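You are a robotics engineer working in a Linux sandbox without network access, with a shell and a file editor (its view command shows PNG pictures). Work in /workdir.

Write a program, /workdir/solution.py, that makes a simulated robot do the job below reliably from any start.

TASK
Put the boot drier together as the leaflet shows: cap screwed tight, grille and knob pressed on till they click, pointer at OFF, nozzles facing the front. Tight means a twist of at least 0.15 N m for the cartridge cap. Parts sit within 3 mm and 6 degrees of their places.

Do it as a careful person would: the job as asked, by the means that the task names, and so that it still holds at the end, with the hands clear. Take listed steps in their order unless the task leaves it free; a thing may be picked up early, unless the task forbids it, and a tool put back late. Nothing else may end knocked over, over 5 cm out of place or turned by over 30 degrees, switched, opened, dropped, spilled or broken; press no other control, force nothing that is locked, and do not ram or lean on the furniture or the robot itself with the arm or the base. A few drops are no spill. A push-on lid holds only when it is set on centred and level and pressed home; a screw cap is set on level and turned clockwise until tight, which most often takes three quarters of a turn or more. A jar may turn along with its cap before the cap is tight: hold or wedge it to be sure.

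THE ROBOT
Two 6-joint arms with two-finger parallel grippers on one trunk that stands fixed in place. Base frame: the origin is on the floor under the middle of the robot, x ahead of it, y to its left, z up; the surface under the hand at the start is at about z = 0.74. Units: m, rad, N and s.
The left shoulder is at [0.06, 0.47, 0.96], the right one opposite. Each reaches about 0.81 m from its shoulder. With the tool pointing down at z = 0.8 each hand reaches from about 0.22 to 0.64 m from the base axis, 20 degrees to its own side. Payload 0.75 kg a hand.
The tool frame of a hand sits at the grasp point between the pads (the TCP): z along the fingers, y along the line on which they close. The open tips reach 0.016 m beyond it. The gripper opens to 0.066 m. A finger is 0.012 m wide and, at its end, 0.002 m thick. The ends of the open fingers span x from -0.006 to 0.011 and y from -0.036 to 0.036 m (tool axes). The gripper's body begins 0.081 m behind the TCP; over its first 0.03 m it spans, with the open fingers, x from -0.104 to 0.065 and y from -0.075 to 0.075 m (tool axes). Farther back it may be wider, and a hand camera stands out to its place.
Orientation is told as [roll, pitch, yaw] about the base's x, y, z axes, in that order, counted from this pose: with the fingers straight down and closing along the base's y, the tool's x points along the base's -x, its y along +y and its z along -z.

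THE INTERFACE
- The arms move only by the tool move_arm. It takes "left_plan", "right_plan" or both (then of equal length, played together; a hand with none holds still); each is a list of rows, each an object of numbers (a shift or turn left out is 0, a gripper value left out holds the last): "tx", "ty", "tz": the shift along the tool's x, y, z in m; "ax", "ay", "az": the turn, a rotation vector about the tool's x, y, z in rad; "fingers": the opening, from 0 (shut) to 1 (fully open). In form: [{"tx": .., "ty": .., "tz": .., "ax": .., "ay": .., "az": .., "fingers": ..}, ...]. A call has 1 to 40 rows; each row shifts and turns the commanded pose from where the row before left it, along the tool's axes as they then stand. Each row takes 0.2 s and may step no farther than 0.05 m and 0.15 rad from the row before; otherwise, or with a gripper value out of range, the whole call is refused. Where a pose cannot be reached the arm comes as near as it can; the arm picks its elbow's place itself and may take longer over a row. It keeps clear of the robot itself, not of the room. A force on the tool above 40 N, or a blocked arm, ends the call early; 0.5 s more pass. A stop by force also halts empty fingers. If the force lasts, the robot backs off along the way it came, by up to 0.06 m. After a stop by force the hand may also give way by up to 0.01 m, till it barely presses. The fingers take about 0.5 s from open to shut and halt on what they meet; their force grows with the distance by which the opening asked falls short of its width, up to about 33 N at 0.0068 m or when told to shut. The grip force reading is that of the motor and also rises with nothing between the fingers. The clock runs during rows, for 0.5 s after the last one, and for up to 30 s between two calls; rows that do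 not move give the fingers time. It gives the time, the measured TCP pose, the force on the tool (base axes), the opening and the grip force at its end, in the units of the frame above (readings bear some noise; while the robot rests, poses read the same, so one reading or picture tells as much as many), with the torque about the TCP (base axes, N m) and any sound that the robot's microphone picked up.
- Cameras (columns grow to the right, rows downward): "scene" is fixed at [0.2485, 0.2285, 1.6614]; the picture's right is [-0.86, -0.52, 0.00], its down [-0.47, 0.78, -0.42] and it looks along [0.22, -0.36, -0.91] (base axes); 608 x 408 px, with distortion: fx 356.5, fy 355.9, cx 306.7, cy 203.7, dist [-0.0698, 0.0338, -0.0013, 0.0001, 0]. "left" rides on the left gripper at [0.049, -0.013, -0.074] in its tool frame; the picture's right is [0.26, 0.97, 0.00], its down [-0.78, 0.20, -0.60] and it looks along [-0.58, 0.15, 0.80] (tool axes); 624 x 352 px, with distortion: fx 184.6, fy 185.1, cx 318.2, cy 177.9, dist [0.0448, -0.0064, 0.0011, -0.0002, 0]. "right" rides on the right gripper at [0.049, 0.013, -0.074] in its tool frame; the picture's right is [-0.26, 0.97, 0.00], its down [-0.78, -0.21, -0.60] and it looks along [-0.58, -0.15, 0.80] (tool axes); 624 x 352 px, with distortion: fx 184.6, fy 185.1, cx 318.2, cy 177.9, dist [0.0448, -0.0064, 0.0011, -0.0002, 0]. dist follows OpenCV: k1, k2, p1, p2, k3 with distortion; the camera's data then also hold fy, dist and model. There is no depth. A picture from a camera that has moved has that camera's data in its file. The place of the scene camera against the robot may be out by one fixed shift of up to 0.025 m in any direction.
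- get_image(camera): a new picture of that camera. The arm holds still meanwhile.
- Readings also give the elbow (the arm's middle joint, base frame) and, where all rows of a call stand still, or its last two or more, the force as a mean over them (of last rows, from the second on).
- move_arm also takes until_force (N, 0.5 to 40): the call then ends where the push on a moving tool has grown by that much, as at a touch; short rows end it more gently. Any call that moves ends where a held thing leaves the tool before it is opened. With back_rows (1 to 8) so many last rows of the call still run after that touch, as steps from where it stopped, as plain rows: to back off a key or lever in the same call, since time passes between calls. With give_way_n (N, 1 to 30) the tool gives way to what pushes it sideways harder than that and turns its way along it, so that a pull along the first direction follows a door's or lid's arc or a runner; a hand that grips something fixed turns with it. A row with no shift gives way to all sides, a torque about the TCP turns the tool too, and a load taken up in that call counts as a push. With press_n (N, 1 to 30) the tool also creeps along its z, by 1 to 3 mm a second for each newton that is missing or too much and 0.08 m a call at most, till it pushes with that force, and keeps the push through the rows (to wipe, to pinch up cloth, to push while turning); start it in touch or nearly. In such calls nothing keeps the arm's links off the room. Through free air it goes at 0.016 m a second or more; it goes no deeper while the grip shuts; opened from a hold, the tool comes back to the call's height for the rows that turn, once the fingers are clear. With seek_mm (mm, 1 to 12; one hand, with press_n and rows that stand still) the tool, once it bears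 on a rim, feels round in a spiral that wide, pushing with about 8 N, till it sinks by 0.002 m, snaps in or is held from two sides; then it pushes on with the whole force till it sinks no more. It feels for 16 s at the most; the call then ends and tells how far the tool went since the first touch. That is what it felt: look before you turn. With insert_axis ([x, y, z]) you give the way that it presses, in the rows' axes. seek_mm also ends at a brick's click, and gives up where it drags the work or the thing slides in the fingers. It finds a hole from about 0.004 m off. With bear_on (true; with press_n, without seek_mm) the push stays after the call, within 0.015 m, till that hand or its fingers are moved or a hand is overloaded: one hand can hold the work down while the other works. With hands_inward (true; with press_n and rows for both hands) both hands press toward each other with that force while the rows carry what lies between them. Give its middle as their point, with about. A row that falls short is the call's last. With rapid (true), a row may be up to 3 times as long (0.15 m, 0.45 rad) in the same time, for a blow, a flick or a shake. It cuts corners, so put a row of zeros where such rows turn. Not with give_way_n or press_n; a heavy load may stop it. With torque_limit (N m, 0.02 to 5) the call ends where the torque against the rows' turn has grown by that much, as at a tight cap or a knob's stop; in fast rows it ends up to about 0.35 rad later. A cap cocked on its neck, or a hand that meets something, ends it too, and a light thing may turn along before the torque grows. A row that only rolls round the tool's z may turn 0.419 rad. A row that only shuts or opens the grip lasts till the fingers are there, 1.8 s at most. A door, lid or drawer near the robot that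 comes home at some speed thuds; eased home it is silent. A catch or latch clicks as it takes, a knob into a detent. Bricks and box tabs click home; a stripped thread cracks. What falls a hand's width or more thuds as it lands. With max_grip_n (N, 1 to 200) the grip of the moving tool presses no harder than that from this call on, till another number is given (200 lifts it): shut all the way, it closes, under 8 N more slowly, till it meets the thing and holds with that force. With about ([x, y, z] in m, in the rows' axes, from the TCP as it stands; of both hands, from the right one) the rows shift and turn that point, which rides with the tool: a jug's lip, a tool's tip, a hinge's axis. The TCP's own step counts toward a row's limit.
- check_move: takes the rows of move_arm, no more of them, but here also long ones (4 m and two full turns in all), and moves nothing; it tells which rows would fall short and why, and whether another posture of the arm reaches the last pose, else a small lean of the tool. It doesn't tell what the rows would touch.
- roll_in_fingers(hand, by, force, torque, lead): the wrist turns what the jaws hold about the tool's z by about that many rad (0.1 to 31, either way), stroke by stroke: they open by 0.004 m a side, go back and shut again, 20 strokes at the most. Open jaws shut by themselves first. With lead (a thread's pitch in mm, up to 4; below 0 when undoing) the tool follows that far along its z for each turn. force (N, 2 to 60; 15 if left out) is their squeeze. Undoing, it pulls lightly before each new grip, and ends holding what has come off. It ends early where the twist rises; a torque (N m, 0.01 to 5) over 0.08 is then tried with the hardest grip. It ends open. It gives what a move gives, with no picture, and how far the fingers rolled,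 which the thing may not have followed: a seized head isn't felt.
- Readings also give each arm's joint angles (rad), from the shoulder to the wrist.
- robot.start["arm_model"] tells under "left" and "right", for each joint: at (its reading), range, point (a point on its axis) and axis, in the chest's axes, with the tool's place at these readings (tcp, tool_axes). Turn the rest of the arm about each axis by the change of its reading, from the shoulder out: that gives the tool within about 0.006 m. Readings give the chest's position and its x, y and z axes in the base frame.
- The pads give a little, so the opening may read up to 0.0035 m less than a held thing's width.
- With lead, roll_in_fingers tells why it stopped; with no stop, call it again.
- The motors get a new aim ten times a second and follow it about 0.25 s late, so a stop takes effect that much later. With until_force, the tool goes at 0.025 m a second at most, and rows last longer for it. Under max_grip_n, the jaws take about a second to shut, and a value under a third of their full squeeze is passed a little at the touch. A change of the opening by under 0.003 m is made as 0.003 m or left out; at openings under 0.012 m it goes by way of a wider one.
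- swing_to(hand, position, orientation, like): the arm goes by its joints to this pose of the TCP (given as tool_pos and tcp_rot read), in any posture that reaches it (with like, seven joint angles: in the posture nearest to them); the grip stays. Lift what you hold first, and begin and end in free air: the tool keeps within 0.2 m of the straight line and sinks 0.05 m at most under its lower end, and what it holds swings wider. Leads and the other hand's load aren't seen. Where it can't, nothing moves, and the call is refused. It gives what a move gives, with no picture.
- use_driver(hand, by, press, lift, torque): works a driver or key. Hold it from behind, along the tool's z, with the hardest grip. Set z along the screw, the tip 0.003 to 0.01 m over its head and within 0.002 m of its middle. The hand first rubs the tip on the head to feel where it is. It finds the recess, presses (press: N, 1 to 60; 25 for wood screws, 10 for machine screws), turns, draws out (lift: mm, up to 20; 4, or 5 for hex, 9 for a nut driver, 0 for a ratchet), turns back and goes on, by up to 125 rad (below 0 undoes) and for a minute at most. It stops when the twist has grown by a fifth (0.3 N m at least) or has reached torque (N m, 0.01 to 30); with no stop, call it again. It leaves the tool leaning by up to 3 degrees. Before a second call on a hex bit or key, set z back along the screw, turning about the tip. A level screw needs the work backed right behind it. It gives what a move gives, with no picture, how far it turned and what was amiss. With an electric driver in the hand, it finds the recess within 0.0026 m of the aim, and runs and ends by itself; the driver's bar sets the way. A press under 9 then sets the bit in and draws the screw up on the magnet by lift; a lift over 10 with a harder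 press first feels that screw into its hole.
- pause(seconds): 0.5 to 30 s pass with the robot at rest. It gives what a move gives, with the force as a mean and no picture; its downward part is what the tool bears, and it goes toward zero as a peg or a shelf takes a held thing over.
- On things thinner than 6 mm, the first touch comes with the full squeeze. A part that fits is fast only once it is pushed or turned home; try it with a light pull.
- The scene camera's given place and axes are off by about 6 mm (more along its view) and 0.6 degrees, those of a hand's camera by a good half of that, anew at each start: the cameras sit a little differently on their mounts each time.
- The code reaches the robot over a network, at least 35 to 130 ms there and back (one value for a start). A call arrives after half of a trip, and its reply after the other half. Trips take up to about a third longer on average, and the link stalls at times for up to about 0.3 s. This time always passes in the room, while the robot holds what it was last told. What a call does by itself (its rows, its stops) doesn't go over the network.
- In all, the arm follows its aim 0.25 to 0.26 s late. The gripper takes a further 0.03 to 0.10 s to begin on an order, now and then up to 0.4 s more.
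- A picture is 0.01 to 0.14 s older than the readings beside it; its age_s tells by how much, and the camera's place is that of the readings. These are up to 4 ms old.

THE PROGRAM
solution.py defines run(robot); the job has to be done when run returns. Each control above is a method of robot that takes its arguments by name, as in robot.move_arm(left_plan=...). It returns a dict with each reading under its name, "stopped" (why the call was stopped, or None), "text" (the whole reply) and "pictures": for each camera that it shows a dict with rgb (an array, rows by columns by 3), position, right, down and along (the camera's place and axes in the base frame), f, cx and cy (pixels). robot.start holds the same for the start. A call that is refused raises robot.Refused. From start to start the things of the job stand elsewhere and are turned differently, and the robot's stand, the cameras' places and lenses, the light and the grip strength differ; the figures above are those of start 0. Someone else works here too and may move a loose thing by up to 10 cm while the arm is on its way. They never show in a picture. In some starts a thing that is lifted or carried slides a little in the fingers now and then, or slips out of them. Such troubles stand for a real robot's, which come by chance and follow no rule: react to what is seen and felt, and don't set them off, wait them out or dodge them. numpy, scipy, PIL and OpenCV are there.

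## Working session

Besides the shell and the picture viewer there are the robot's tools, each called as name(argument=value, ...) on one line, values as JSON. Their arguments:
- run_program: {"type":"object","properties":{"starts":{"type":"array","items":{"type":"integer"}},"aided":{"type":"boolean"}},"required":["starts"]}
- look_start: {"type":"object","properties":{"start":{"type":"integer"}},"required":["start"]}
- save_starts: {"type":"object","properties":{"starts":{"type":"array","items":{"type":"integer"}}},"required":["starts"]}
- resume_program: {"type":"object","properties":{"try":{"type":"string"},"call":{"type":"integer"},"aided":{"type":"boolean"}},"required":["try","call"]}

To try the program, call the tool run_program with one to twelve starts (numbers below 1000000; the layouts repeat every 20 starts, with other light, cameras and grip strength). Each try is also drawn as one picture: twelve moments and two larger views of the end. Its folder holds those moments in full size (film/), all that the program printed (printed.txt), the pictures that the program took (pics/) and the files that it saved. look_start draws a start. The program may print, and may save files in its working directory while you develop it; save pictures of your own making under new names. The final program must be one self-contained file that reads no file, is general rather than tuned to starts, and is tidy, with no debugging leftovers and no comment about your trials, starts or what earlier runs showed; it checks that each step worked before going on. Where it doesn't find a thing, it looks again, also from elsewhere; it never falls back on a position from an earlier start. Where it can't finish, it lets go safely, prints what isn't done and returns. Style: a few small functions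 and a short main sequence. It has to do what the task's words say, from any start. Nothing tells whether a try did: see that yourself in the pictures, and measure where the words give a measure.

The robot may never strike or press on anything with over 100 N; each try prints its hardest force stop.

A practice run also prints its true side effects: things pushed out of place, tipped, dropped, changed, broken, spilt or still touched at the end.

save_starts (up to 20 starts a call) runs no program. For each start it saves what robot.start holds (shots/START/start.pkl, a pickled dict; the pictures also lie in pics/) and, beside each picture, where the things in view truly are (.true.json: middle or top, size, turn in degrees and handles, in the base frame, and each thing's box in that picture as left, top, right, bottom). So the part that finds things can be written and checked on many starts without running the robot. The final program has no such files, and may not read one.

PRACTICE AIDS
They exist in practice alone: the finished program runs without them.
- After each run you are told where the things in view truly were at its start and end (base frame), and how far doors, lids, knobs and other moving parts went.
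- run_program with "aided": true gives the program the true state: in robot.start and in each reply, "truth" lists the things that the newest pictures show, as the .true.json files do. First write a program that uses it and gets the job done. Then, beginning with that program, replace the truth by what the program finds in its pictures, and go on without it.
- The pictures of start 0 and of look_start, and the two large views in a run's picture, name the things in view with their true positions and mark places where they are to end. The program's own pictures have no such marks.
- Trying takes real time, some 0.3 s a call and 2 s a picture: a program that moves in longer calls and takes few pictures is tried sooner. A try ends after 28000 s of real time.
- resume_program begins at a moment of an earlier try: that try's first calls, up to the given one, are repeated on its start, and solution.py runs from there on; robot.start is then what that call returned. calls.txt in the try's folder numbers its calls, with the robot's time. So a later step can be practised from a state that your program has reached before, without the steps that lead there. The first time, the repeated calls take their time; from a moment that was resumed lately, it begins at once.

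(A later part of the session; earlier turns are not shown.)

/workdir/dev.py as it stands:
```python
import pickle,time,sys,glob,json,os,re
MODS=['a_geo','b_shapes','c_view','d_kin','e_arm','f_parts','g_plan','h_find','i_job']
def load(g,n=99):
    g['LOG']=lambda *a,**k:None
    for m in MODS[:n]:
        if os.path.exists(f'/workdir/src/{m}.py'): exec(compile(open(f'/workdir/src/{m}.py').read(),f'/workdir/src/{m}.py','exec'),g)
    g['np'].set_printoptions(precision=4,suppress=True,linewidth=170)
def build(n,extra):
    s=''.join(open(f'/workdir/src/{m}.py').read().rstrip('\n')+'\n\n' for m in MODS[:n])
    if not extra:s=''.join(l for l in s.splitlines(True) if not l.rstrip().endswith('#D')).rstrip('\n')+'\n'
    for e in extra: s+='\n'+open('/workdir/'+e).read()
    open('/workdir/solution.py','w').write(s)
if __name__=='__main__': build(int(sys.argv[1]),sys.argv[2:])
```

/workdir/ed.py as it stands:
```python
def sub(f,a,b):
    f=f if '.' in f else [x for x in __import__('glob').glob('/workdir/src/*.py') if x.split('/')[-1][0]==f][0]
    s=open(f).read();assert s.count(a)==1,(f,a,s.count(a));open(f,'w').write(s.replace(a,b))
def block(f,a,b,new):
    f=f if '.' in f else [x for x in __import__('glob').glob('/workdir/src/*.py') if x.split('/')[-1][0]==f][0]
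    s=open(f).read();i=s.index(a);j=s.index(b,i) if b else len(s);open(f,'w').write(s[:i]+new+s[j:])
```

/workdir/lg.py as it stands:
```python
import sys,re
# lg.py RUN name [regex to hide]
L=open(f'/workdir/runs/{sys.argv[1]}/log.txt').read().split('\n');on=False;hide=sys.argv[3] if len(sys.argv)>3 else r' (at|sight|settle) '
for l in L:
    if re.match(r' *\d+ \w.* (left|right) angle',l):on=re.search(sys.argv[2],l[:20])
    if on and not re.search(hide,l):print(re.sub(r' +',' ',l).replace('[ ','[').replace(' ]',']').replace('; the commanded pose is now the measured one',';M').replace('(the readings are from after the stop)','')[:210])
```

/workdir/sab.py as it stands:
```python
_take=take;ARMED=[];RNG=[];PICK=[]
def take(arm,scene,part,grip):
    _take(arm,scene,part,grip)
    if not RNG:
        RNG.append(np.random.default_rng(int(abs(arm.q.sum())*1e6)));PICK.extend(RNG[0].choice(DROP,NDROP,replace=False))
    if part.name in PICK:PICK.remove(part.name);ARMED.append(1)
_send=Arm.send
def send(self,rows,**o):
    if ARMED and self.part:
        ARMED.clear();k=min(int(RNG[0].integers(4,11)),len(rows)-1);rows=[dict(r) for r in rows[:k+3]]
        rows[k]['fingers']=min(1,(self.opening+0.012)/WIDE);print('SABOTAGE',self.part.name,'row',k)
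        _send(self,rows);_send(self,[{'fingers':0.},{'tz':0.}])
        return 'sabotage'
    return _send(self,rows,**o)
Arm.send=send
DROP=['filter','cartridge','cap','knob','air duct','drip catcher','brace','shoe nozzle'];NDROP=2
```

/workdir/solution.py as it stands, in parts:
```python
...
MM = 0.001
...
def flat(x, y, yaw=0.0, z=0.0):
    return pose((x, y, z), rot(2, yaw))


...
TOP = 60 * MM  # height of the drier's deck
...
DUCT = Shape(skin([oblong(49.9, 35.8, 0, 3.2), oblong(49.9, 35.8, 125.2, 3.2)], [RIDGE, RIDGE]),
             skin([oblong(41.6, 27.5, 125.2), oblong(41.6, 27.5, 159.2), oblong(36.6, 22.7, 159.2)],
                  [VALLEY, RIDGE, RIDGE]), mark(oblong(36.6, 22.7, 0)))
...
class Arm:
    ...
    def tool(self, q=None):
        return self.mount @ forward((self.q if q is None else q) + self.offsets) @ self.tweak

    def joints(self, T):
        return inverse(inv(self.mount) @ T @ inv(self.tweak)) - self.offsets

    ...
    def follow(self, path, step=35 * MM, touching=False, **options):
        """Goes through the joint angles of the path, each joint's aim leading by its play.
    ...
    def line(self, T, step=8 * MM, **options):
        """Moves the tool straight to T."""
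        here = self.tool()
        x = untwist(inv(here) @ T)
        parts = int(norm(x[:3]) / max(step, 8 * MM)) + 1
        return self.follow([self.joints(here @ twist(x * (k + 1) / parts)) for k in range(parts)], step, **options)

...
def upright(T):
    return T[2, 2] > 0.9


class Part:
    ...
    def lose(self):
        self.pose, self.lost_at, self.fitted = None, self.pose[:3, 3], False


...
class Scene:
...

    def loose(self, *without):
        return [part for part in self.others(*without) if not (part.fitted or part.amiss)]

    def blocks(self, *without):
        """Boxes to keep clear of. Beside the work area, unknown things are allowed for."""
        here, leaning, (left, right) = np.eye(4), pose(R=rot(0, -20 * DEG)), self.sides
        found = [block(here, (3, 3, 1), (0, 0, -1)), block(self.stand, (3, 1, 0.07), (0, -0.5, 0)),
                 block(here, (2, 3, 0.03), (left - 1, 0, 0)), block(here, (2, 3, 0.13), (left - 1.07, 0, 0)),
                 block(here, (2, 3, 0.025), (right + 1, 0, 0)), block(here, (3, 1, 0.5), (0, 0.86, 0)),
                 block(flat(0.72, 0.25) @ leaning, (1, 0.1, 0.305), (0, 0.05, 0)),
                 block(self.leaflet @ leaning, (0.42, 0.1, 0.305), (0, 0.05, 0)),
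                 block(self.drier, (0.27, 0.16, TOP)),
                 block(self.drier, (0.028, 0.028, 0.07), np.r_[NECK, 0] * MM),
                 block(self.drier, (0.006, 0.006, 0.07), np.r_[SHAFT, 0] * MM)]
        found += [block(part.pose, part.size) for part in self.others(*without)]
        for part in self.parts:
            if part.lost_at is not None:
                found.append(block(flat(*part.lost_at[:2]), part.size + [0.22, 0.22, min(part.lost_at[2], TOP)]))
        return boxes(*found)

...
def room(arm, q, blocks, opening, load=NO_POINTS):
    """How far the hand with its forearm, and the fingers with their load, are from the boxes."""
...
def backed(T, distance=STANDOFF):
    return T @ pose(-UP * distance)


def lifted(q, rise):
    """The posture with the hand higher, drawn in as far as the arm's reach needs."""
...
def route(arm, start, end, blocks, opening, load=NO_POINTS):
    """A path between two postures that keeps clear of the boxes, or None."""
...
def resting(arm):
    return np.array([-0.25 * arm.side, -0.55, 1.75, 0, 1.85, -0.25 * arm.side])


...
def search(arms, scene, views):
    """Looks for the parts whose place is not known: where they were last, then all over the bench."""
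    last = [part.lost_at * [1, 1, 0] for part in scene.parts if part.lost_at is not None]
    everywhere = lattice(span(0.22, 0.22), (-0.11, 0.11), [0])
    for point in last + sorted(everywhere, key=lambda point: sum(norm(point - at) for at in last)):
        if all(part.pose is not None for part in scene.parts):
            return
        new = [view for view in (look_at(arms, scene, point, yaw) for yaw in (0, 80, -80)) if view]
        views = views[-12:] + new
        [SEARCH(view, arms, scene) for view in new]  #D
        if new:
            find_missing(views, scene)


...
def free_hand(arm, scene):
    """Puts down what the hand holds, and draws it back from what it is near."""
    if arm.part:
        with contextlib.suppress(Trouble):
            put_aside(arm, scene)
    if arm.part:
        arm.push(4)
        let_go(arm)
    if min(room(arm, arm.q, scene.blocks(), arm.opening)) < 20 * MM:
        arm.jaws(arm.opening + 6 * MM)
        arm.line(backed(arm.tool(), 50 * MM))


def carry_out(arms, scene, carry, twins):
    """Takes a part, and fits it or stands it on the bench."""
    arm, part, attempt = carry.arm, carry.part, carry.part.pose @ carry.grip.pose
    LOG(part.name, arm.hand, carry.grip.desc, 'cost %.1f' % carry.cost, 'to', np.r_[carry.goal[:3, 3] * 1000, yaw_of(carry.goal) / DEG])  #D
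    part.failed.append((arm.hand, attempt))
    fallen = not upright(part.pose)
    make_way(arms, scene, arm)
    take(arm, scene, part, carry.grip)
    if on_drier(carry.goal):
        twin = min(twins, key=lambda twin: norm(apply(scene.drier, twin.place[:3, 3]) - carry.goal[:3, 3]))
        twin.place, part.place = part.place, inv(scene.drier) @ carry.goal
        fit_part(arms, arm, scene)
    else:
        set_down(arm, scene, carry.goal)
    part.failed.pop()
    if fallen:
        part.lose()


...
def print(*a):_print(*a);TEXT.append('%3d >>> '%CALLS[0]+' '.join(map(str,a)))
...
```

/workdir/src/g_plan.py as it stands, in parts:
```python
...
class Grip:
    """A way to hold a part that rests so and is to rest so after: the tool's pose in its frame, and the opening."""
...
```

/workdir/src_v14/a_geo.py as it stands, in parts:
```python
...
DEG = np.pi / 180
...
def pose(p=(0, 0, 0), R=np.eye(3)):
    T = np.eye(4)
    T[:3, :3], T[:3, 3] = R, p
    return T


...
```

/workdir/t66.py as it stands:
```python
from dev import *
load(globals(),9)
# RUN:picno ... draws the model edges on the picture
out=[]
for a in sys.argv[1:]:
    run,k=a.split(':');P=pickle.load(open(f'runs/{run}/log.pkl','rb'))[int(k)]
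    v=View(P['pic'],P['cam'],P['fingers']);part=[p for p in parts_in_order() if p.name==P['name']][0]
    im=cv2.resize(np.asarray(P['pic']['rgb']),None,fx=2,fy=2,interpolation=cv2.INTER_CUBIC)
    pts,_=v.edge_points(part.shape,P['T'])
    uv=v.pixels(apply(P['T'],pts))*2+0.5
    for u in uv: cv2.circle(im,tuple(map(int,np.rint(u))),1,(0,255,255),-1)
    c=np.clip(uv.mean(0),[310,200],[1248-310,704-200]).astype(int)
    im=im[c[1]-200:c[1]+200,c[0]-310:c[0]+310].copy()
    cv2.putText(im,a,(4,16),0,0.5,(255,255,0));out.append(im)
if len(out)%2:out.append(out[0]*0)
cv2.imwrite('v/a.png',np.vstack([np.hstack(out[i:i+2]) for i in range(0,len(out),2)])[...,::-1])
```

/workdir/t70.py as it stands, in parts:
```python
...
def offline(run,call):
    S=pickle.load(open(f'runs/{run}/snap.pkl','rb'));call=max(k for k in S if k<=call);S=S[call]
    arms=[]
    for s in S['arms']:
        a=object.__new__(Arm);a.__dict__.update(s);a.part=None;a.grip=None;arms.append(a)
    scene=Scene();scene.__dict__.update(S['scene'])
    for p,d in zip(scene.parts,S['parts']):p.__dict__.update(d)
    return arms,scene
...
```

```bash
cd /workdir; for r in 046_start302 046_start310; do echo == $r; awk '/LAYING/{f=1} f' runs/$r/log.txt | grep -vE "arrive|settle| at [0-9]|way up|sight |Looking from|drier 0|held 0" | sed 's/  */ /g; s/; the commanded pose is now the measured one//; s/(the readings are from after the stop)//' | cut -c1-200 | head -34; done; grep -n "force" runs/046_start302/log.txt | cut -c1-200 | head
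```

```text
== 046_start302
238 >>> LAYING 0 angle 270 w 50 h 110 aside 0 ahead 0 lean 50 open 66
238 air duct left angle 270 w 50 h 110 aside 0 ahead 0 lean 50 open 66 cost 4.5 to [-189.5 -173.5 17.9 -157.5]
250 shut 49.4 of 50.0
255 lower 3.3 [-2.5, 1.6, 11.9]
258 >>> FORCED None
258 air duct left angle 270 w 50 h 110 aside 0 ahead 0 lean 60 open 66 cost 2.9 to [ 160. -140. 0. 67.5]
269 shut 49.2 of 50.0
275 lower 0.5 [-3.9, 11.5, 6.4]
288 find air duct 0.39 [ 167. -138. 80. -0. -0. 100.] [33 38 31 29 34 33 32 29 28 34 30 27 28 26 32 26 25 29] #61
297 find air duct 0.45 [ 164. -141. 80. -0. 0. 100.] [35 45 33 28 25 33 30 32 37 26 31 26 26 27 28 25 25 29] #62
307 find air duct 0.45 [ 164. -141. 80. -0. 0. 100.] [37 45 32 28 30 26 28 31 28 34 31 27 30 26 28 24 24 30] #63
317 find air duct 0.45 [ 164. -141. 80. -0. 0. 100.] [30 45 32 28 30 26 28 28 27 34 31 27 30 26 28 24 24 30] #64
327 find air duct 0.45 [ 164. -141. 80. -0. 0. 100.] [32 45 32 28 30 26 28 28 28 34 31 27 30 26 31 23 24 30] #65
336 find air duct 0.49 [ 167. -141. 80. -0. -0. 100.] [26 48 37 28 35 28 34 31 28 28 25 28 27 32 29 28 22 25] #66
336 air duct right angle 0 w 28 h 140 aside 0 ahead 0 lean 0 open 43 cost 0.0 to [ 80. 40.1 34. 180. ]
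348 shut 26.9 of 27.5
359 dip [ 0.6 -0.8 -6.8] [2.1, 2.8, 3.8]
361 lower -0.1 [7.9, 6.4, 16.4]
364 after 0.74 219 [-0.3 0. 0.1 0.3 -0.2 -0.2] other 0.75 246 [-1.6 1.4 0.4 0.8 0.3 0.1] #73
364 air duct right angle 0 w 36 h 110 aside 0 ahead 0 lean 28 open 52 cost 1.1 to [-80. 40.1 34. 180. ]
375 shut 35.0 of 36.0
386 dip [ 0.6 0.2 -4.5] [3.4, 4.8, 3.0]
388 lower -0.3 [-1.3, -1.1, 6.0]
391 after 0.74 253 [-0.7 -0.1 0.3 0.1 0.2 0.1] other 0.71 255 [-1.5 -0.2 1. -0. 0.2 0.3] #80
391 >>> Stopped: test over
391 Traceback (most recent call last):
 File "solution.py", line 1804, in run
 assemble(arms, scene, name)
 ~~~~~~~~^^^^^^^^^^^^^^^^^^^
 File "solution.py", line 1865, in assemble
 if name=='air duct':raise Trouble('test over')
 ^^^^^^^^^^^^^^^^^^^^^^^^^^
<run_path>.Trouble: test over

== 046_start310
219 >>> LAYING 1 angle 180 w 28 h 140 aside 0 ahead 0 lean -35 open 43
219 air duct right angle 180 w 28 h 140 aside 0 ahead 0 lean -35 open 43 cost 2.6 to [ 310.5 153.5 24.9 -112.5]
230 shut 27.0 of 27.5
236 lower 2.9 [-5.4, -7.7, 8.9]
239 >>> FORCED ('air duct', 'angle 0 w 36 h 14 aside 0 ahead 0 lean 60 open 52', np.True_)
239 air duct right angle 0 w 36 h 14 aside 0 ahead 0 lean 60 open 52 cost 14.2 to [ 220. -100. 0. -135.]
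250 shut 35.0 of 36.0
255 lower 2.5 [-8.0, -5.0, 11.4]
258 >>> Stopped: the air duct is not to be found
258 Traceback (most recent call last):
 File "solution.py", line 1804, in run
 assemble(arms, scene, name)
 ~~~~~~~~^^^^^^^^^^^^^^^^^^^
 File "solution.py", line 1864, in assemble
 _assemble(arms,scene,name)
 ~~~~~~~~~^^^^^^^^^^^^^^^^^
 File "solution.py", line 1771, in assemble
 raise Trouble("the " + name + " is not to be found")
<run_path>.Trouble: the air duct is not to be found

64: 55       [move_arm] the left tool went since the first touch: [0.0007, 0.0008, -0.0015] / stopped in row 3 (left hand): the force on the tool passed its limit at 40 N (the readings are from after 
77: 67       [move_arm] the left tool went since the first touch: [0.0008, 0.0002, -0.0003] / stopped in row 3 (left hand): the force on the tool passed its limit at 40 N (the readings are from after 
86: 76       [move_arm] the left tool went since the first touch: [0.001, 0.0006, -0.0007] / stopped in row 3 (left hand): the force on the tool passed its limit at 40 N (the readings are from after t
```

```bash
cd /workdir && python3 lg.py 046_start302 'filter' ' (at|sight|arrive) ' | cut -c1-170 | head -60; python3 t66.py 046_start302:4 046_start302:5 046_start302:6 046_start302:9
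```

```text
 32 filter left angle 270 w 56 h 14 aside 10 ahead 0 lean 15 open 66 cost 4.4 to [0. 40.1 50. 180.]
 42 settle [0.6 1. -0.6]
 43 shut 54.7 of 56.0
 46 held 0.45 317 [1.2 -0.4 -0.1 0.4 -0.9 -1.7] slid 0.81 310 [1.6 0.1 0.8 -0.4 -1.3 0.] !SLID #4
 46 drier 0.90 561 [-1.9 -0.1 0.4 0.2 0.1 0.]
 48 held 0.77 304 [0.1 -0. -0.4 -0. 0.2 0.] slid 0.77 304 [0.2 -0. -0.5 0.1 0.2 0.1] #5
 48 drier 0.87 584 [-1.7 -0. 0.9 0.2 0. 0.1]
 49 settle [1.7 0.5 -2.]
 50 settle [-0.7 0.6 -7.1]
 51 settle [-2.3 -1.3 -2.3]
 52 settle [-1.9 -0.5 -4.3]
 54 dip [2.5 1.6 1.3] [-1.6, 3.7, 2.7]
 55 seek [1.7 2.9 -2.9]
 56 held 0.85 310 [-0.2 0.1 0.6 -0.2 -0. -0.1] slid 0.85 312 [-0.2 0.1 0.7 -0.3 -0. -0.2] #6
 56 drier 0.82 560 [-1.5 0.4 0.7 0.4 0.1 0.]
 56 seen in [-1.5 -2.2 7.8 -0.7 0.1 0.1]
 58 lower 9.7 [11.1, -17.6, -1.2]
 60 held 0.79 308 [-0. -0. -0. -0.3 0.1 -0.1] slid 0.80 307 [-0. -0. -0. -0.4 0.1 -0.1] #7
 60 drier 0.83 564 [-1.5 0.2 0.8 0.2 0.1 0.1]
 61 settle [-0.5 0.1 4.7]
 62 settle [0.5 1.6 0.]
 63 settle [-1.1 -0.6 -5.6]
 64 settle [-0.7 -1. -2.5]
 66 dip [1.7 1. -1.6] [0.9, 0.1, 13.0]
 67 seek [1.5 2.1 -2.3]
 69 held 0.77 313 [-0. -0. 0.1 -0.4 0.2 -0.1] slid 0.77 313 [-0. -0. 0.2 -0.5 0.1 -0.2] #8
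 69 drier 0.89 555 [-1.5 0.1 0.7 0.1 0.1 0.1]
 70 settle [1.4 1.4 9.3]
 71 settle [-2.1 0.2 -0.6]
 72 settle [-1.1 -0.5 -3.5]
 73 settle [-1.5 -0.4 -4.9]
 75 dip [0.9 -0.1 -1.] [3.0, -4.6, 3.5]
 76 seek [0.1 1.5 -8.7]
 77 held 0.72 311 [-0.2 0. -0.1 -0. 0.9 -0.] slid 0.57 398 [-4.1 0.5 8.5 0.3 -15.1 0.] #9
 77 drier 0.79 581 [-2. 0.5 0.6 0.1 0.1 -0.]
 77 seen in [-0.5 -0.7 1.5 0.9 1.5 -0.6]
 78 lower 1.3 [6.0, -10.1, 9.6]
 81 drier 0.82 736 [-1.5 0.3 0.5 -0. 0. -0.1]
 81 after 0.84 204 [-0. -0.2 -1.1 0.3 0.1 0.2] other 0.85 200 [-0.1 -0.2 -1.4 0.5 0.4 0.] #10
```

View /workdir/v/a.png

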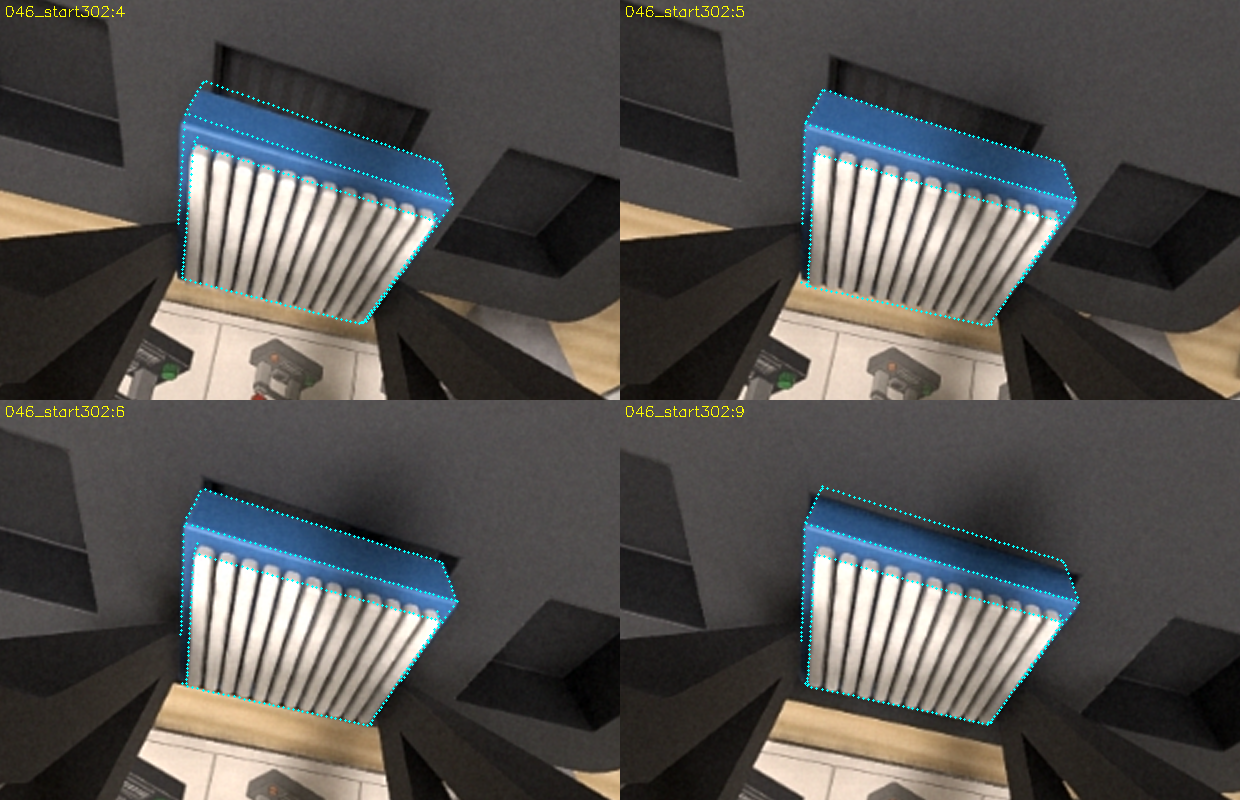

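```bash
cd /workdir && python3 - <<'EOF'
from ed import *
sub('f','''            if part.lost_at is not None:
                found.append(''','''            if part.lost_at is not None and part not in without:
                found.append(''')
sub('f','''    def loose(self, *without):''','''    def lost(self):
        return [part for part in self.parts if part.lost_at is not None]

    def loose(self, *without):''')
sub('f','''        for part in self.parts:
            if part.lost_at is not None and part not in without:
                found.append(block(flat(*part.lost_at[:2]), part.size + [0.22, 0.22, min(part.lost_at[2], TOP)]))
''','''        found += [block(flat(*part.lost_at[:2]), part.size + [0.22, 0.22, min(part.lost_at[2], TOP)])
                  for part in self.lost() if part not in without]
''')
sub('i','''for part in scene.parts if part.lost_at is not None]''','''for part in scene.lost()]''')
sub('i','''        arm.line(backed(arm.tool(), 50 * MM))


def carry_out''','''        arm.line(backed(arm.tool(), 50 * MM))
    if scene.lost() and min(room(arm, arm.q, scene.blocks(), arm.opening)) < -20 * MM:  # where a lost part may be
        way_up = route(arm, arm.q, lifted(arm.q, 0.1), scene.blocks(*scene.lost()), arm.opening)
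        if way_up:
            arm.follow(way_up)


def carry_out''')
sub('i','''    fallen = not upright(part.pose)
''','''    unsure = not upright(part.pose) and part.shape is not DUCT  # a small part's way up is easily mistaken
''')
sub('i','''    if fallen:
        part.lose()''','''    if unsure:
        part.lose()''')
EOF
cat > t77.py <<'EOF'
from t70 import *
arms,scene=offline('046_start310',258);a=arms[1]
print([p.name for p in scene.lost()],a.tool()[:3,3],np.array(room(a,a.q,scene.blocks(),a.opening)))
print('stuck',route(a,a.q,resting(a),scene.blocks(),a.opening) is None)
q=a.joints(backed(a.tool(),50*MM));print(np.array(room(a,q,scene.blocks(),a.opening)),'stuck after backing',route(a,q,resting(a),scene.blocks(),a.opening) is None)
w=route(a,q,lifted(q,0.1),scene.blocks(*scene.lost()),a.opening);print('way up',w is not None, w and route(a,w[-1],resting(a),scene.blocks(),a.opening) is not None)
EOF
python3 t77.py; diff -r src src_v14 | grep -c '^[<>]'; python3 dev.py 9 && python3 t65.py; awk 'length>120' solution.py
```

```text
[] [ 0.2315 -0.0388  0.0684] [0.032 0.021]
stuck False
[ 0.0319 -0.0039] stuck after backing False
way up True True
39
unused run
route 31 lines
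tour 27 lines
coloured_like unused {'layer'}
undefined set()
```

```bash
cd /workdir && cat > t77.py <<'EOF'
from t70 import *
arms,scene=offline('046_start310',258);a=arms[1]
p=[p for p in scene.parts if p.name=='air duct' and not upright(p.pose)][0];p.pose=flat(0.22,-0.1,-135*DEG)
g=Grip(0,36*MM,(0,0,14*MM),0,60*DEG,16*MM);a.q=a.joints(backed(p.pose@g.pose));a.opening=48*MM
print('known duct: stuck',route(a,a.q,resting(a),scene.blocks(),a.opening) is None)
p.lose()
print('lost duct: stuck',route(a,a.q,resting(a),scene.blocks(),a.opening) is None,np.array(room(a,a.q,scene.blocks(),a.opening)))
for back in (0,50):
    q=a.joints(backed(a.tool(),back*MM));print(np.array(room(a,q,scene.blocks(),a.opening)),'stuck after backing',route(a,q,resting(a),scene.blocks(),a.opening) is None)
    w=route(a,q,lifted(q,0.1),scene.blocks(*scene.lost()),a.opening);print('way up',w is not None, w and route(a,w[-1],resting(a),scene.blocks(),a.opening) is not None)
EOF
python3 t77.py
```

```text
known duct: stuck False
lost duct: stuck True [-0.0394 -0.0687]
[-0.0394 -0.0687] stuck after backing True
way up True True
[-0.0122 -0.0484] stuck after backing False
way up True True
```

```bash
cd /workdir && cp -r src src_v15 && echo "DROP=['air duct'];NDROP=1" > sab4.py && python3 dev.py 9 dbg.py sab.py sab4.py
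```

```text
(no output)
```

run_program(starts=[312,310,303,317,308])

```text
start 312: the program ran to its end; ended at 1218 s after 415 calls; force stops 2, the hardest at 40 N; side effects: none; picture: runs/047_start312/film.png
truly, at the start (base frame, m): boot drier base middle [0.365, 0.065, 0.775], turned -90.0 degrees; pleated air filter middle [0.213, 0.252, 0.75], turned -95.0 degrees; scent cartridge middle [0.226, 0.184, 0.765], turned 123.0 degrees; drip catcher middle [0.319, -0.168, 0.749], turned -99.0 degrees; air duct middle [0.488, 0.191, 0.819], turned 68.0 degrees; shoe nozzle middle [0.485, 0.285, 0.774], turned -122.0 degrees; air duct middle [0.501, -0.229, 0.819], turned -115.0 degrees; shoe nozzle middle [0.435, -0.133, 0.774], turned -61.0 degrees; duct brace middle [0.218, 0.03, 0.747], turned -88.0 degrees; filter grille middle [0.324, 0.322, 0.747], turned -168.0 degrees; cartridge cap middle [0.375, 0.248, 0.753], turned -76.0 degrees; timer knob middle [0.226, -0.154, 0.75], turned -156.0 degrees; suede brush middle [0.318, -0.315, 0.749], turned -90.0 degrees; spare laces middle [0.395, -0.315, 0.748], turned -90.0 degrees; blue lace strap middle [0.365, 0.437, 0.757], turned -90.0 degrees; yellow lace strap middle [0.405, 0.437, 0.757], turned -90.0 degrees
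truly, at the end (base frame, m): boot drier base middle [0.365, 0.065, 0.775], turned -90.0 degrees; pleated air filter middle [0.405, 0.065, 0.799], turned 90.0 degrees; drip catcher middle [0.325, 0.066, 0.802], turned 90.0 degrees; air duct middle [0.336, 0.343, 0.819], turned -90.0 degrees; shoe nozzle middle [0.457, 0.315, 0.774], turned -89.0 degrees; air duct middle [0.501, -0.229, 0.819], turned -115.0 degrees; shoe nozzle middle [0.435, -0.133, 0.774], turned -61.0 degrees; duct brace middle [0.218, 0.03, 0.747], turned -88.0 degrees; filter grille middle [0.405, 0.065, 0.808], turned 90.0 degrees; cartridge cap middle [0.325, 0.162, 0.814], turned 141.0 degrees; timer knob middle [0.321, -0.032, 0.811], turned -89.0 degrees; tongue of the washed left trainer middle [0.362, 0.552, 0.828], turned to -0.0 degrees (shut 0.0, open 50.0); green lace strap middle [0.245, 0.437, 0.757], turned -90.0 degrees; white lace strap middle [0.285, 0.437, 0.757], turned -90.0 degrees; red lace strap middle [0.325, 0.437, 0.757], turned -90.0 degrees; brown box left front ear middle [0.26, -0.417, 0.741], turned to -0.0 degrees (shut 90.0, open 0.0)
truly, parts that move: tongue of the washed left trainer turns from 0 (shut) to 50 (open) degrees: -0 at the start, -0 to -0 on the way, -0 at the end; brown box left front ear turns from 90 (shut) to 0 (open) degrees: -0 at the start, -0 to -0 on the way, -0 at the end; brown box wall top turns from 90 (shut) to 0 (open) degrees: -0 at the start, -0 to -0 on the way, -0 at the end
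SABOTAGE air duct row 7
Trying again: the air duct is not in the fingers
Trying again: the left hand stopped: stopped in row 9 (left hand): the force on the tool passed its limit at 40 N (the readings are from after the stop); the commanded pose is now the measured one
Trying again: the air duct is no longer where it was
Stopped: there is no way to get the air duct to its place
calls 414 real 4627 s cpu 2719 MB 389
Not done: air duct, air duct, brace, shoe nozzle, shoe nozzle

start 310: the program ran to its end; ended at 970 s after 467 calls; force stops 0; side effects: none; picture: runs/047_start310/film.png
truly, at the start (base frame, m): boot drier base middle [0.373, 0.078, 0.775], turned -89.0 degrees; pleated air filter middle [0.226, 0.265, 0.75], turned -71.0 degrees; scent cartridge middle [0.503, 0.054, 0.765], turned 82.0 degrees; drip catcher middle [0.305, -0.164, 0.749], turned 88.0 degrees; air duct middle [0.503, 0.183, 0.819], turned 150.0 degrees; shoe nozzle middle [0.464, 0.263, 0.774], turned 71.0 degrees; air duct middle [0.502, -0.124, 0.819], turned 132.0 degrees; shoe nozzle middle [0.411, -0.105, 0.774], turned -79.0 degrees; duct brace middle [0.217, 0.059, 0.747], turned -86.0 degrees; filter grille middle [0.325, 0.282, 0.747], turned 96.0 degrees; cartridge cap middle [0.397, 0.335, 0.753], turned -95.0 degrees; timer knob middle [0.225, -0.104, 0.75], turned -120.0 degrees; blue lace strap middle [0.365, 0.437, 0.757], turned -90.0 degrees; red lace strap middle [0.325, 0.437, 0.757], turned -90.0 degrees; yellow lace strap middle [0.405, 0.437, 0.757], turned -90.0 degrees; leaflet middle [0.634, 0.077, 0.88], turned -91.0 degrees
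truly, at the end (base frame, m): boot drier base middle [0.352, 0.085, 0.775], turned -79.0 degrees; pleated air filter middle [0.391, 0.092, 0.799], turned 101.0 degrees; drip catcher middle [0.313, 0.078, 0.802], turned -80.0 degrees; air duct middle [0.377, 0.17, 0.853], turned 100.0 degrees; shoe nozzle middle [0.375, 0.169, 0.947], turned -80.0 degrees; air duct middle [0.406, 0.013, 0.853], turned 100.0 degrees; shoe nozzle middle [0.404, 0.013, 0.947], turned -80.0 degrees; duct brace middle [0.392, 0.091, 0.906], turned -80.0 degrees; filter grille middle [0.391, 0.092, 0.808], turned 101.0 degrees; cartridge cap middle [0.295, 0.173, 0.814], turned 178.0 degrees; timer knob middle [0.326, -0.019, 0.811], turned -78.0 degrees; tongue of the washed left trainer middle [0.362, 0.552, 0.828], turned to -0.0 degrees (shut 0.0, open 50.0); green lace strap middle [0.245, 0.437, 0.757], turned -90.0 degrees; white lace strap middle [0.285, 0.437, 0.757], turned -90.0 degrees; red lace strap middle [0.325, 0.437, 0.757], turned -90.0 degrees; brown box left front ear middle [0.26, -0.417, 0.741], turned to -0.0 degrees (shut 90.0, open 0.0)
truly, parts that move: tongue of the washed left trainer turns from 0 (shut) to 50 (open) degrees: -0 at the start, -0 to -0 on the way, -0 at the end; brown box left front ear turns from 90 (shut) to 0 (open) degrees: -0 at the start, -0 to -0 on the way, -0 at the end; brown box wall top turns from 90 (shut) to 0 (open) degrees: -0 at the start, -0 to -0 on the way, -0 at the end
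Trying again: the knob is no longer where it was
Trying again: the knob doesn't sit right for pressing
SABOTAGE air duct row 10
Trying again: the air duct is not in the fingers
calls 464 real 2091 s cpu 324 MB 310
The boot drier is put together.

start 303: the program ran to its end; ended at 992 s after 453 calls; force stops 0; side effects: none; picture: runs/047_start303/film.png
truly, at the start (base frame, m): boot drier base middle [0.428, 0.002, 0.775], turned -90.0 degrees; pleated air filter middle [0.259, 0.228, 0.75], turned -76.0 degrees; scent cartridge middle [0.258, 0.311, 0.765], turned 112.0 degrees; drip catcher middle [0.367, -0.223, 0.749], turned -84.0 degrees; air duct middle [0.561, 0.059, 0.819], turned 94.0 degrees; shoe nozzle middle [0.513, 0.197, 0.774], turned -104.0 degrees; air duct middle [0.553, -0.045, 0.819], turned 15.0 degrees; shoe nozzle middle [0.448, -0.201, 0.774], turned 70.0 degrees; duct brace middle [0.293, 0.028, 0.747], turned -96.0 degrees; filter grille middle [0.357, 0.196, 0.747], turned -103.0 degrees; cartridge cap middle [0.393, 0.279, 0.753], turned -100.0 degrees; timer knob middle [0.267, -0.201, 0.75], turned -153.0 degrees; suede brush middle [0.368, -0.365, 0.749], turned -90.0 degrees; red polish tin middle [0.285, -0.365, 0.748], turned -90.0 degrees; spare laces middle [0.445, -0.365, 0.748], turned -90.0 degrees; suede eraser middle [0.522, -0.365, 0.748], turned -90.0 degrees
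truly, at the end (base frame, m): boot drier base middle [0.425, 0.003, 0.775], turned -90.0 degrees; pleated air filter middle [0.466, 0.002, 0.799], turned 90.0 degrees; drip catcher middle [0.385, 0.002, 0.802], turned -90.0 degrees; air duct middle [0.466, 0.082, 0.853], turned -90.0 degrees; shoe nozzle middle [0.463, 0.082, 0.947], turned -90.0 degrees; air duct middle [0.465, -0.077, 0.853], turned 90.0 degrees; shoe nozzle middle [0.463, -0.077, 0.947], turned -90.0 degrees; duct brace middle [0.466, 0.003, 0.906], turned -91.0 degrees; filter grille middle [0.465, 0.003, 0.808], turned 90.0 degrees; cartridge cap middle [0.385, 0.1, 0.814], turned -107.0 degrees; timer knob middle [0.381, -0.094, 0.811], turned -91.0 degrees; tongue of the washed left trainer middle [0.412, 0.502, 0.828], turned to -0.0 degrees (shut 0.0, open 50.0); green lace strap middle [0.295, 0.387, 0.757], turned -90.0 degrees; white lace strap middle [0.335, 0.387, 0.757], turned -90.0 degrees; red polish tin middle [0.285, -0.365, 0.748], turned -90.0 degrees; red lace strap middle [0.375, 0.387, 0.757], turned -90.0 degrees
truly, parts that move: tongue of the washed left trainer turns from 0 (shut) to 50 (open) degrees: -0 at the start, -0 to -0 on the way, -0 at the end; brown box left side turns from 90 (shut) to 0 (open) degrees: 0 at the start, 0 to 0 on the way, 0 at the end; brown box left back ear turns from 90 (shut) to 0 (open) degrees: 0 at the start, 0 to 0 on the way, 0 at the end
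SABOTAGE air duct row 7
Trying again: the air duct is not in the fingers
Trying again: the shoe nozzle is no longer where it was
calls 450 real 2004 s cpu 331 MB 309
The boot drier is put together.

start 317: the program ran to its end; ended at 660 s after 295 calls; force stops 0; side effects: none; picture: runs/047_start317/film.png
truly, at the start (base frame, m): boot drier base middle [0.455, -0.024, 0.775], turned -92.0 degrees; pleated air filter middle [0.356, 0.255, 0.75], turned 6.0 degrees; scent cartridge middle [0.569, 0.075, 0.765], turned -99.0 degrees; drip catcher middle [0.364, -0.329, 0.749], turned -178.0 degrees; air duct middle [0.695, 0.258, 0.819], turned -46.0 degrees; shoe nozzle middle [0.518, 0.164, 0.774], turned -120.0 degrees; air duct middle [0.559, -0.319, 0.819], turned -130.0 degrees; shoe nozzle middle [0.52, -0.21, 0.774], turned -79.0 degrees; duct brace middle [0.306, -0.074, 0.747], turned -87.0 degrees; filter grille middle [0.413, 0.169, 0.747], turned -88.0 degrees; cartridge cap middle [0.589, 0.211, 0.753], turned -84.0 degrees; timer knob middle [0.428, -0.248, 0.75], turned -17.0 degrees; tongue of the washed left trainer middle [0.462, 0.452, 0.828], turned to -0.0 degrees (shut 0.0, open 50.0); washed left trainer middle [0.46, 0.454, 0.801], turned 90.0 degrees; suede brush middle [0.418, -0.415, 0.749], turned -90.0 degrees; red polish tin middle [0.335, -0.415, 0.748], turned -90.0 degrees
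truly, at the end (base frame, m): boot drier base middle [0.454, -0.024, 0.775], turned -92.0 degrees; pleated air filter middle [0.494, -0.026, 0.799], turned 88.0 degrees; drip catcher middle [0.415, -0.022, 0.802], turned 88.0 degrees; air duct middle [0.695, 0.258, 0.819], turned -46.0 degrees; shoe nozzle middle [0.518, 0.164, 0.774], turned -120.0 degrees; air duct middle [0.616, -0.116, 0.758], turned 2.0 degrees; shoe nozzle middle [0.483, -0.305, 0.774], turned -91.0 degrees; duct brace middle [0.306, -0.074, 0.747], turned -87.0 degrees; filter grille middle [0.494, -0.025, 0.808], turned -92.0 degrees; cartridge cap middle [0.417, 0.074, 0.814], turned -6.0 degrees; timer knob middle [0.407, -0.12, 0.811], turned -92.0 degrees; tongue of the washed left trainer middle [0.462, 0.452, 0.828], turned to -0.0 degrees (shut 0.0, open 50.0); red polish tin middle [0.335, -0.415, 0.748], turned -90.0 degrees; green lace strap middle [0.345, 0.337, 0.757], turned -90.0 degrees; white lace strap middle [0.385, 0.337, 0.757], turned -90.0 degrees; brown box left front ear middle [0.36, -0.517, 0.741], turned to -0.0 degrees (shut 90.0, open 0.0)
truly, parts that move: tongue of the washed left trainer turns from 0 (shut) to 50 (open) degrees: -0 at the start, -0 to -0 on the way, -0 at the end; brown box left front ear turns from 90 (shut) to 0 (open) degrees: -0 at the start, -0 to -0 on the way, -0 at the end; brown box left back ear turns from 90 (shut) to 0 (open) degrees: 0 at the start, 0 to 0 on the way, 0 at the end; brown box left side turns from 90 (shut) to 0 (open) degrees: 0 at the start, 0 to 0 on the way, 0 at the end
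SABOTAGE air duct row 6
Trying again: the air duct is not in the fingers
Trying again: the shoe nozzle is no longer where it was
Stopped: there is no way to get the air duct to its place
calls 292 real 1579 s cpu 415 MB 303
Not done: air duct, air duct, brace, shoe nozzle, shoe nozzle

start 308: the program ran to its end; ended at 1049 s after 482 calls; force stops 0; side effects: none; picture: runs/047_start308/film.png
truly, at the start (base frame, m): boot drier base middle [0.365, -0.035, 0.775], turned -90.0 degrees; pleated air filter middle [0.209, 0.204, 0.75], turned -101.0 degrees; scent cartridge middle [0.545, 0.235, 0.765], turned 107.0 degrees; drip catcher middle [0.322, -0.239, 0.749], turned 130.0 degrees; air duct middle [0.503, -0.08, 0.819], turned 164.0 degrees; shoe nozzle middle [0.466, 0.153, 0.774], turned 92.0 degrees; air duct middle [0.495, -0.206, 0.819], turned -166.0 degrees; shoe nozzle middle [0.421, -0.256, 0.774], turned -22.0 degrees; duct brace middle [0.206, -0.059, 0.747], turned -91.0 degrees; filter grille middle [0.325, 0.194, 0.747], turned -90.0 degrees; cartridge cap middle [0.409, 0.235, 0.753], turned -76.0 degrees; timer knob middle [0.203, -0.258, 0.75], turned -133.0 degrees; suede brush middle [0.318, -0.415, 0.749], turned -90.0 degrees; spare laces middle [0.395, -0.415, 0.748], turned -90.0 degrees; red polish tin middle [0.235, -0.415, 0.748], turned -90.0 degrees; suede eraser middle [0.472, -0.415, 0.748], turned -90.0 degrees
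truly, at the end (base frame, m): boot drier base middle [0.365, -0.034, 0.775], turned -90.0 degrees; pleated air filter middle [0.405, -0.035, 0.799], turned 90.0 degrees; drip catcher middle [0.325, -0.034, 0.802], turned 90.0 degrees; air duct middle [0.405, 0.045, 0.853], turned 90.0 degrees; shoe nozzle middle [0.402, 0.045, 0.947], turned -91.0 degrees; air duct middle [0.405, -0.115, 0.853], turned -89.0 degrees; shoe nozzle middle [0.402, -0.115, 0.947], turned -89.0 degrees; duct brace middle [0.405, -0.035, 0.906], turned 90.0 degrees; filter grille middle [0.405, -0.034, 0.808], turned 90.0 degrees; cartridge cap middle [0.325, 0.063, 0.814], turned -164.0 degrees; timer knob middle [0.321, -0.131, 0.811], turned -90.0 degrees; tongue of the washed left trainer middle [0.362, 0.452, 0.828], turned to -0.0 degrees (shut 0.0, open 50.0); green lace strap middle [0.245, 0.337, 0.757], turned -90.0 degrees; white lace strap middle [0.285, 0.337, 0.757], turned -90.0 degrees; red polish tin middle [0.235, -0.415, 0.748], turned -90.0 degrees; washed left trainer middle [0.36, 0.454, 0.801], turned 90.0 degrees
truly, parts that move: tongue of the washed left trainer turns from 0 (shut) to 50 (open) degrees: -0 at the start, -0 to -0 on the way, -0 at the end; brown box left front ear turns from 90 (shut) to 0 (open) degrees: -0 at the start, -0 to -0 on the way, -0 at the end; brown box left back ear turns from 90 (shut) to 0 (open) degrees: 0 at the start, 0 to 0 on the way, 0 at the end; brown box left side turns from 90 (shut) to 0 (open) degrees: 0 at the start, 0 to 0 on the way, 0 at the end
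Trying again: the cap is no longer where it was
SABOTAGE air duct row 9
Trying again: the air duct is not in the fingers
Trying again: the air duct is no longer where it was
calls 479 real 2333 s cpu 451 MB 306
The boot drier is put together.
```

```bash
cd /workdir; for r in 047_start312 047_start317; do echo == $r; awk '/SABOT/{f=1} /Traceback/{f=0} f' runs/$r/log.txt | grep -vE "arrive|settle| at [0-9]|way up|Looking from|drier 0" | sed -E 's/  */ /g; s/; the commanded pose is now the measured one//; s/\(the readings are from after the stop\)//; s/(find .*\]) \[[0-9 ]*\]/\1/' | awk '!(/sight 0\.[6-9]/)' | cut -c1-150 | head -40; done; echo == 310; grep -nE "moved|>>>|angle" runs/047_start310/log.txt | sed 's/  */ /g' | cut -c1-150 | sed -n 6,24p
```

```text
== 047_start312
242 >>> SABOTAGE air duct row 7
244 >>> Trying again: the air duct is not in the fingers
255 find air duct 0.68 [-177. 125. 16. 69. -72. -3.] #52
255 air duct left angle 270 w 50 h 110 aside 0 ahead 0 lean 90 open 66 cost 1.3 to [-280. -59.6 17.9 180. ]
266 shut 49.0 of 50.0
269 held 0.80 277 [-0.1 -0.1 -0.6 -0.4 -1. -0.5] slid 0.79 279 [-0.2 -0.1 -0.7 -0.4 -1.2 -0.6] #57
272 lower 1.2 [0.2, -1.3, 13.8]
275 air duct left angle 270 w 50 h 75 aside 0 ahead 0 lean 60 open 66 cost 4.4 to [ 80. 140. 0. 90.]
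287 shut 49.0 of 50.0
290 held 0.62 341 [-0.3 0.1 -0.3 -0.2 -0.2 0.9] slid 0.62 341 [-0.2 0.1 -0.2 -0.2 -0.4 0.9] #63
296 held 0.61 340 [-0.6 -0. 0.3 -0.9 2.2 -0.1] slid 0.64 337 [-0.1 -0.1 0.8 -0.9 3.2 -0.2] #64
300 air duct left angle 0 w 28 h 140 aside 0 ahead 0 lean 0 open 43 cost 0.0 to [-80. 40.1 34. 0. ]
303 sight 0.52 269 [-7.6 3.2 0.5 -0.8 0.4 -0.5] #65
305 sight 0.54 260 [-1.5 1.2 -1.8 0.1 -1.1 0.1] #66
307 sight 0.48 281 [ 4. -1. -0. -0.6 0.4 0.3] #67
309 sight 0.41 328 [-3.2 4.3 0.6 2. -0.6 0.3] #68
309 >>> Trying again: the air duct is no longer where it was
320 find air duct 0.47 [-399. 21. 32. -99. 1. -11.] #69
329 find air duct 0.42 [-398. 21. 32. -99. 1. -12.] #70
339 find air duct 0.42 [-280. -26. 80. 0. 0. 100.] #71
348 find air duct 0.42 [272. 117. 80. -0. 0. 100.] #72
357 find air duct 0.42 [-280. -26. 80. 0. 0. 100.] #73
367 find air duct 0.45 [-280. -27. 80. 0. 0. 100.] #74
376 find air duct 0.43 [-277. -30. 80. -0. -0. 100.] #75
386 find air duct 0.46 [-407. 24. 15. -100. 0. -5.] #76
395 find air duct 0.42 [-281. -26. 80. -0. -0. 100.] #77
405 find air duct 0.42 [-281. -26. 80. -0. -0. 100.] #78
414 find air duct 0.48 [276. 120. 79. -0. -0. 100.] #79
414 >>> Stopped: there is no way to get the air duct to its place
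== 047_start317
237 >>> SABOTAGE air duct row 6
239 >>> Trying again: the air duct is not in the fingers
250 find air duct 0.53 [ 86. 166. 18. -100. -7. -0.] #50
259 find air duct 0.54 [ 85. 166. 19. -100. -8. 0.] #51
259 shoe nozzle right angle 90 w 46 h 36 aside 0 ahead 0 lean 8 open 62 cost 1.9 to [280. -20. 0. 112.5]
262 sight 0.19 207 [-13.4 -6.9 0.1 -0. 0. -8. ] #52
262 >>> Trying again: the shoe nozzle is no longer where it was
271 find shoe nozzle 0.62 [170. 45. 35. -0. -0. 100.]
271 shoe nozzle right angle 180 w 35 h 19 aside 0 ahead 0 lean 0 open 51 cost 3.0 to [280. 40. 0. 0.]
274 sight 0.58 181 [ 1.3 1.7 1.6 0.2 -0.1 -0.9] #53
282 shut 35.5 of 35.0
285 held 0.34 228 [ 2.2 0.3 -0.3 0.1 -0.7 0.6] slid 0.55 279 [ 0.6 -0.1 5.1 1.2 -2.7 -0.5] !SLID #57
289 lower 2.6 [1.3, -0.4, 11.3]
292 >>> Stopped: there is no way to get the air duct to its place
== 310
188:183 knob right angle 300 w 32 h 10 aside 0 ahead 0 lean 8 open 48 cost 0.3 to [ 97.2 -44. 61. 0. ]
191:187 >>> Trying again: the knob is no longer where it was
197:196 knob right angle 300 w 32 h 10 aside 0 ahead 0 lean 8 open 48 cost 0.5 to [ 97.2 -44. 61. 0. ]
240:231 on top right angle 45 w 0 h 28 aside 0 ahead 0 lean 0 open 0
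248:235 >>> Trying again: the knob doesn't sit right for pressing
249:235 knob right angle 180 w 32 h 10 aside 0 ahead 0 lean 0 open 48 cost 0.0 to [ 97.2 -44. 61. 0. ]
285:262 on top right angle 45 w 0 h 28 aside 0 ahead 0 lean 0 open 0
300:274 air duct left angle 0 w 36 h 110 aside 0 ahead 0 lean 0 open 52 cost 0.0 to [-80. 40.1 34. 0. ]
313:287 >>> SABOTAGE air duct row 10
315:289 >>> Trying again: the air duct is not in the fingers
325:300 air duct left angle 90 w 50 h 110 aside 0 ahead 0 lean -40 open 66 cost 1.8 to [-280. -40. 0. 0.]
343:321 air duct left angle 0 w 28 h 140 aside 0 ahead 0 lean 0 open 43 cost 0.0 to [-80. 40.1 34. 0. ]
358:335 !drier moved? 0.74 454 [ -8.2 -20.4 0.7 0.4 0.1 9.3]
369:347 air duct right angle 90 w 50 h 110 aside 0 ahead 0 lean 15 open 66 cost 0.4 to [64.3 32.1 34. 9.3]
392:371 brace left angle 270 w 5 h 7 aside 0 ahead 104 lean 8 open 21 cost 2.7 to [-280. 60. 0. 90.]
412:393 brace left angle 0 w 22 h 7 aside 0 ahead 0 lean 0 open 38 cost 0.1 to [-14.7 19.2 159. 9.3]
435:417 shoe nozzle left angle 270 w 50 h 12 aside 0 ahead 0 lean 0 open 66 cost 0.0 to [-93.6 6.3 172. 9.3]
457:440 shoe nozzle right angle 90 w 50 h 12 aside 0 ahead 0 lean 22 open 66 cost 1.2 to [ 64.3 32.1 172. 9.3]
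```

```bash
cd /workdir && sed -n '/^290 /,/^303 /p' runs/047_start312/log.txt | sed -E 's/  */ /g' | cut -c1-170 | head -24; python3 t66.py 047_start312:63 047_start312:64 047_start312:65 047_start312:68
```

```text
290 held 0.62 341 [-0.3 0.1 -0.3 -0.2 -0.2 0.9] slid 0.62 341 [-0.2 0.1 -0.2 -0.2 -0.4 0.9] #63
291 settle [ 6.3 3.6 27.2]
292 settle [ 6.7 4.2 26.9]
293 [move_arm] stopped in row 9 (left hand): the force on the tool passed its limit at 40 N (the readings are from after the stop); the commanded pose is now the measured
293 settle [ 7.2 4.1 26.8]
293 >>> Trying again: the left hand stopped: stopped in row 9 (left hand): the force on the tool passed its limit at 40 N (the readings are from after the stop); the comm
295 arrive [0.2 2.4 9.9]
296 held 0.61 340 [-0.6 -0. 0.3 -0.9 2.2 -0.1] slid 0.64 337 [-0.1 -0.1 0.8 -0.9 3.2 -0.2] #64
297 [move_arm] stopped in row 8 (left hand): the force on the tool passed its limit at 40 N (the readings are from after the stop); the commanded pose is now the measured
297 settle [ 0.8 7.1 27.9]
300 air duct left angle 0 w 28 h 140 aside 0 ahead 0 lean 0 open 43 cost 0.0 to [-80. 40.1 34. 0. ]
302 arrive [ 2.2 0.6 -1.9]
303 sight 0.52 269 [-7.6 3.2 0.5 -0.8 0.4 -0.5] #65
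```

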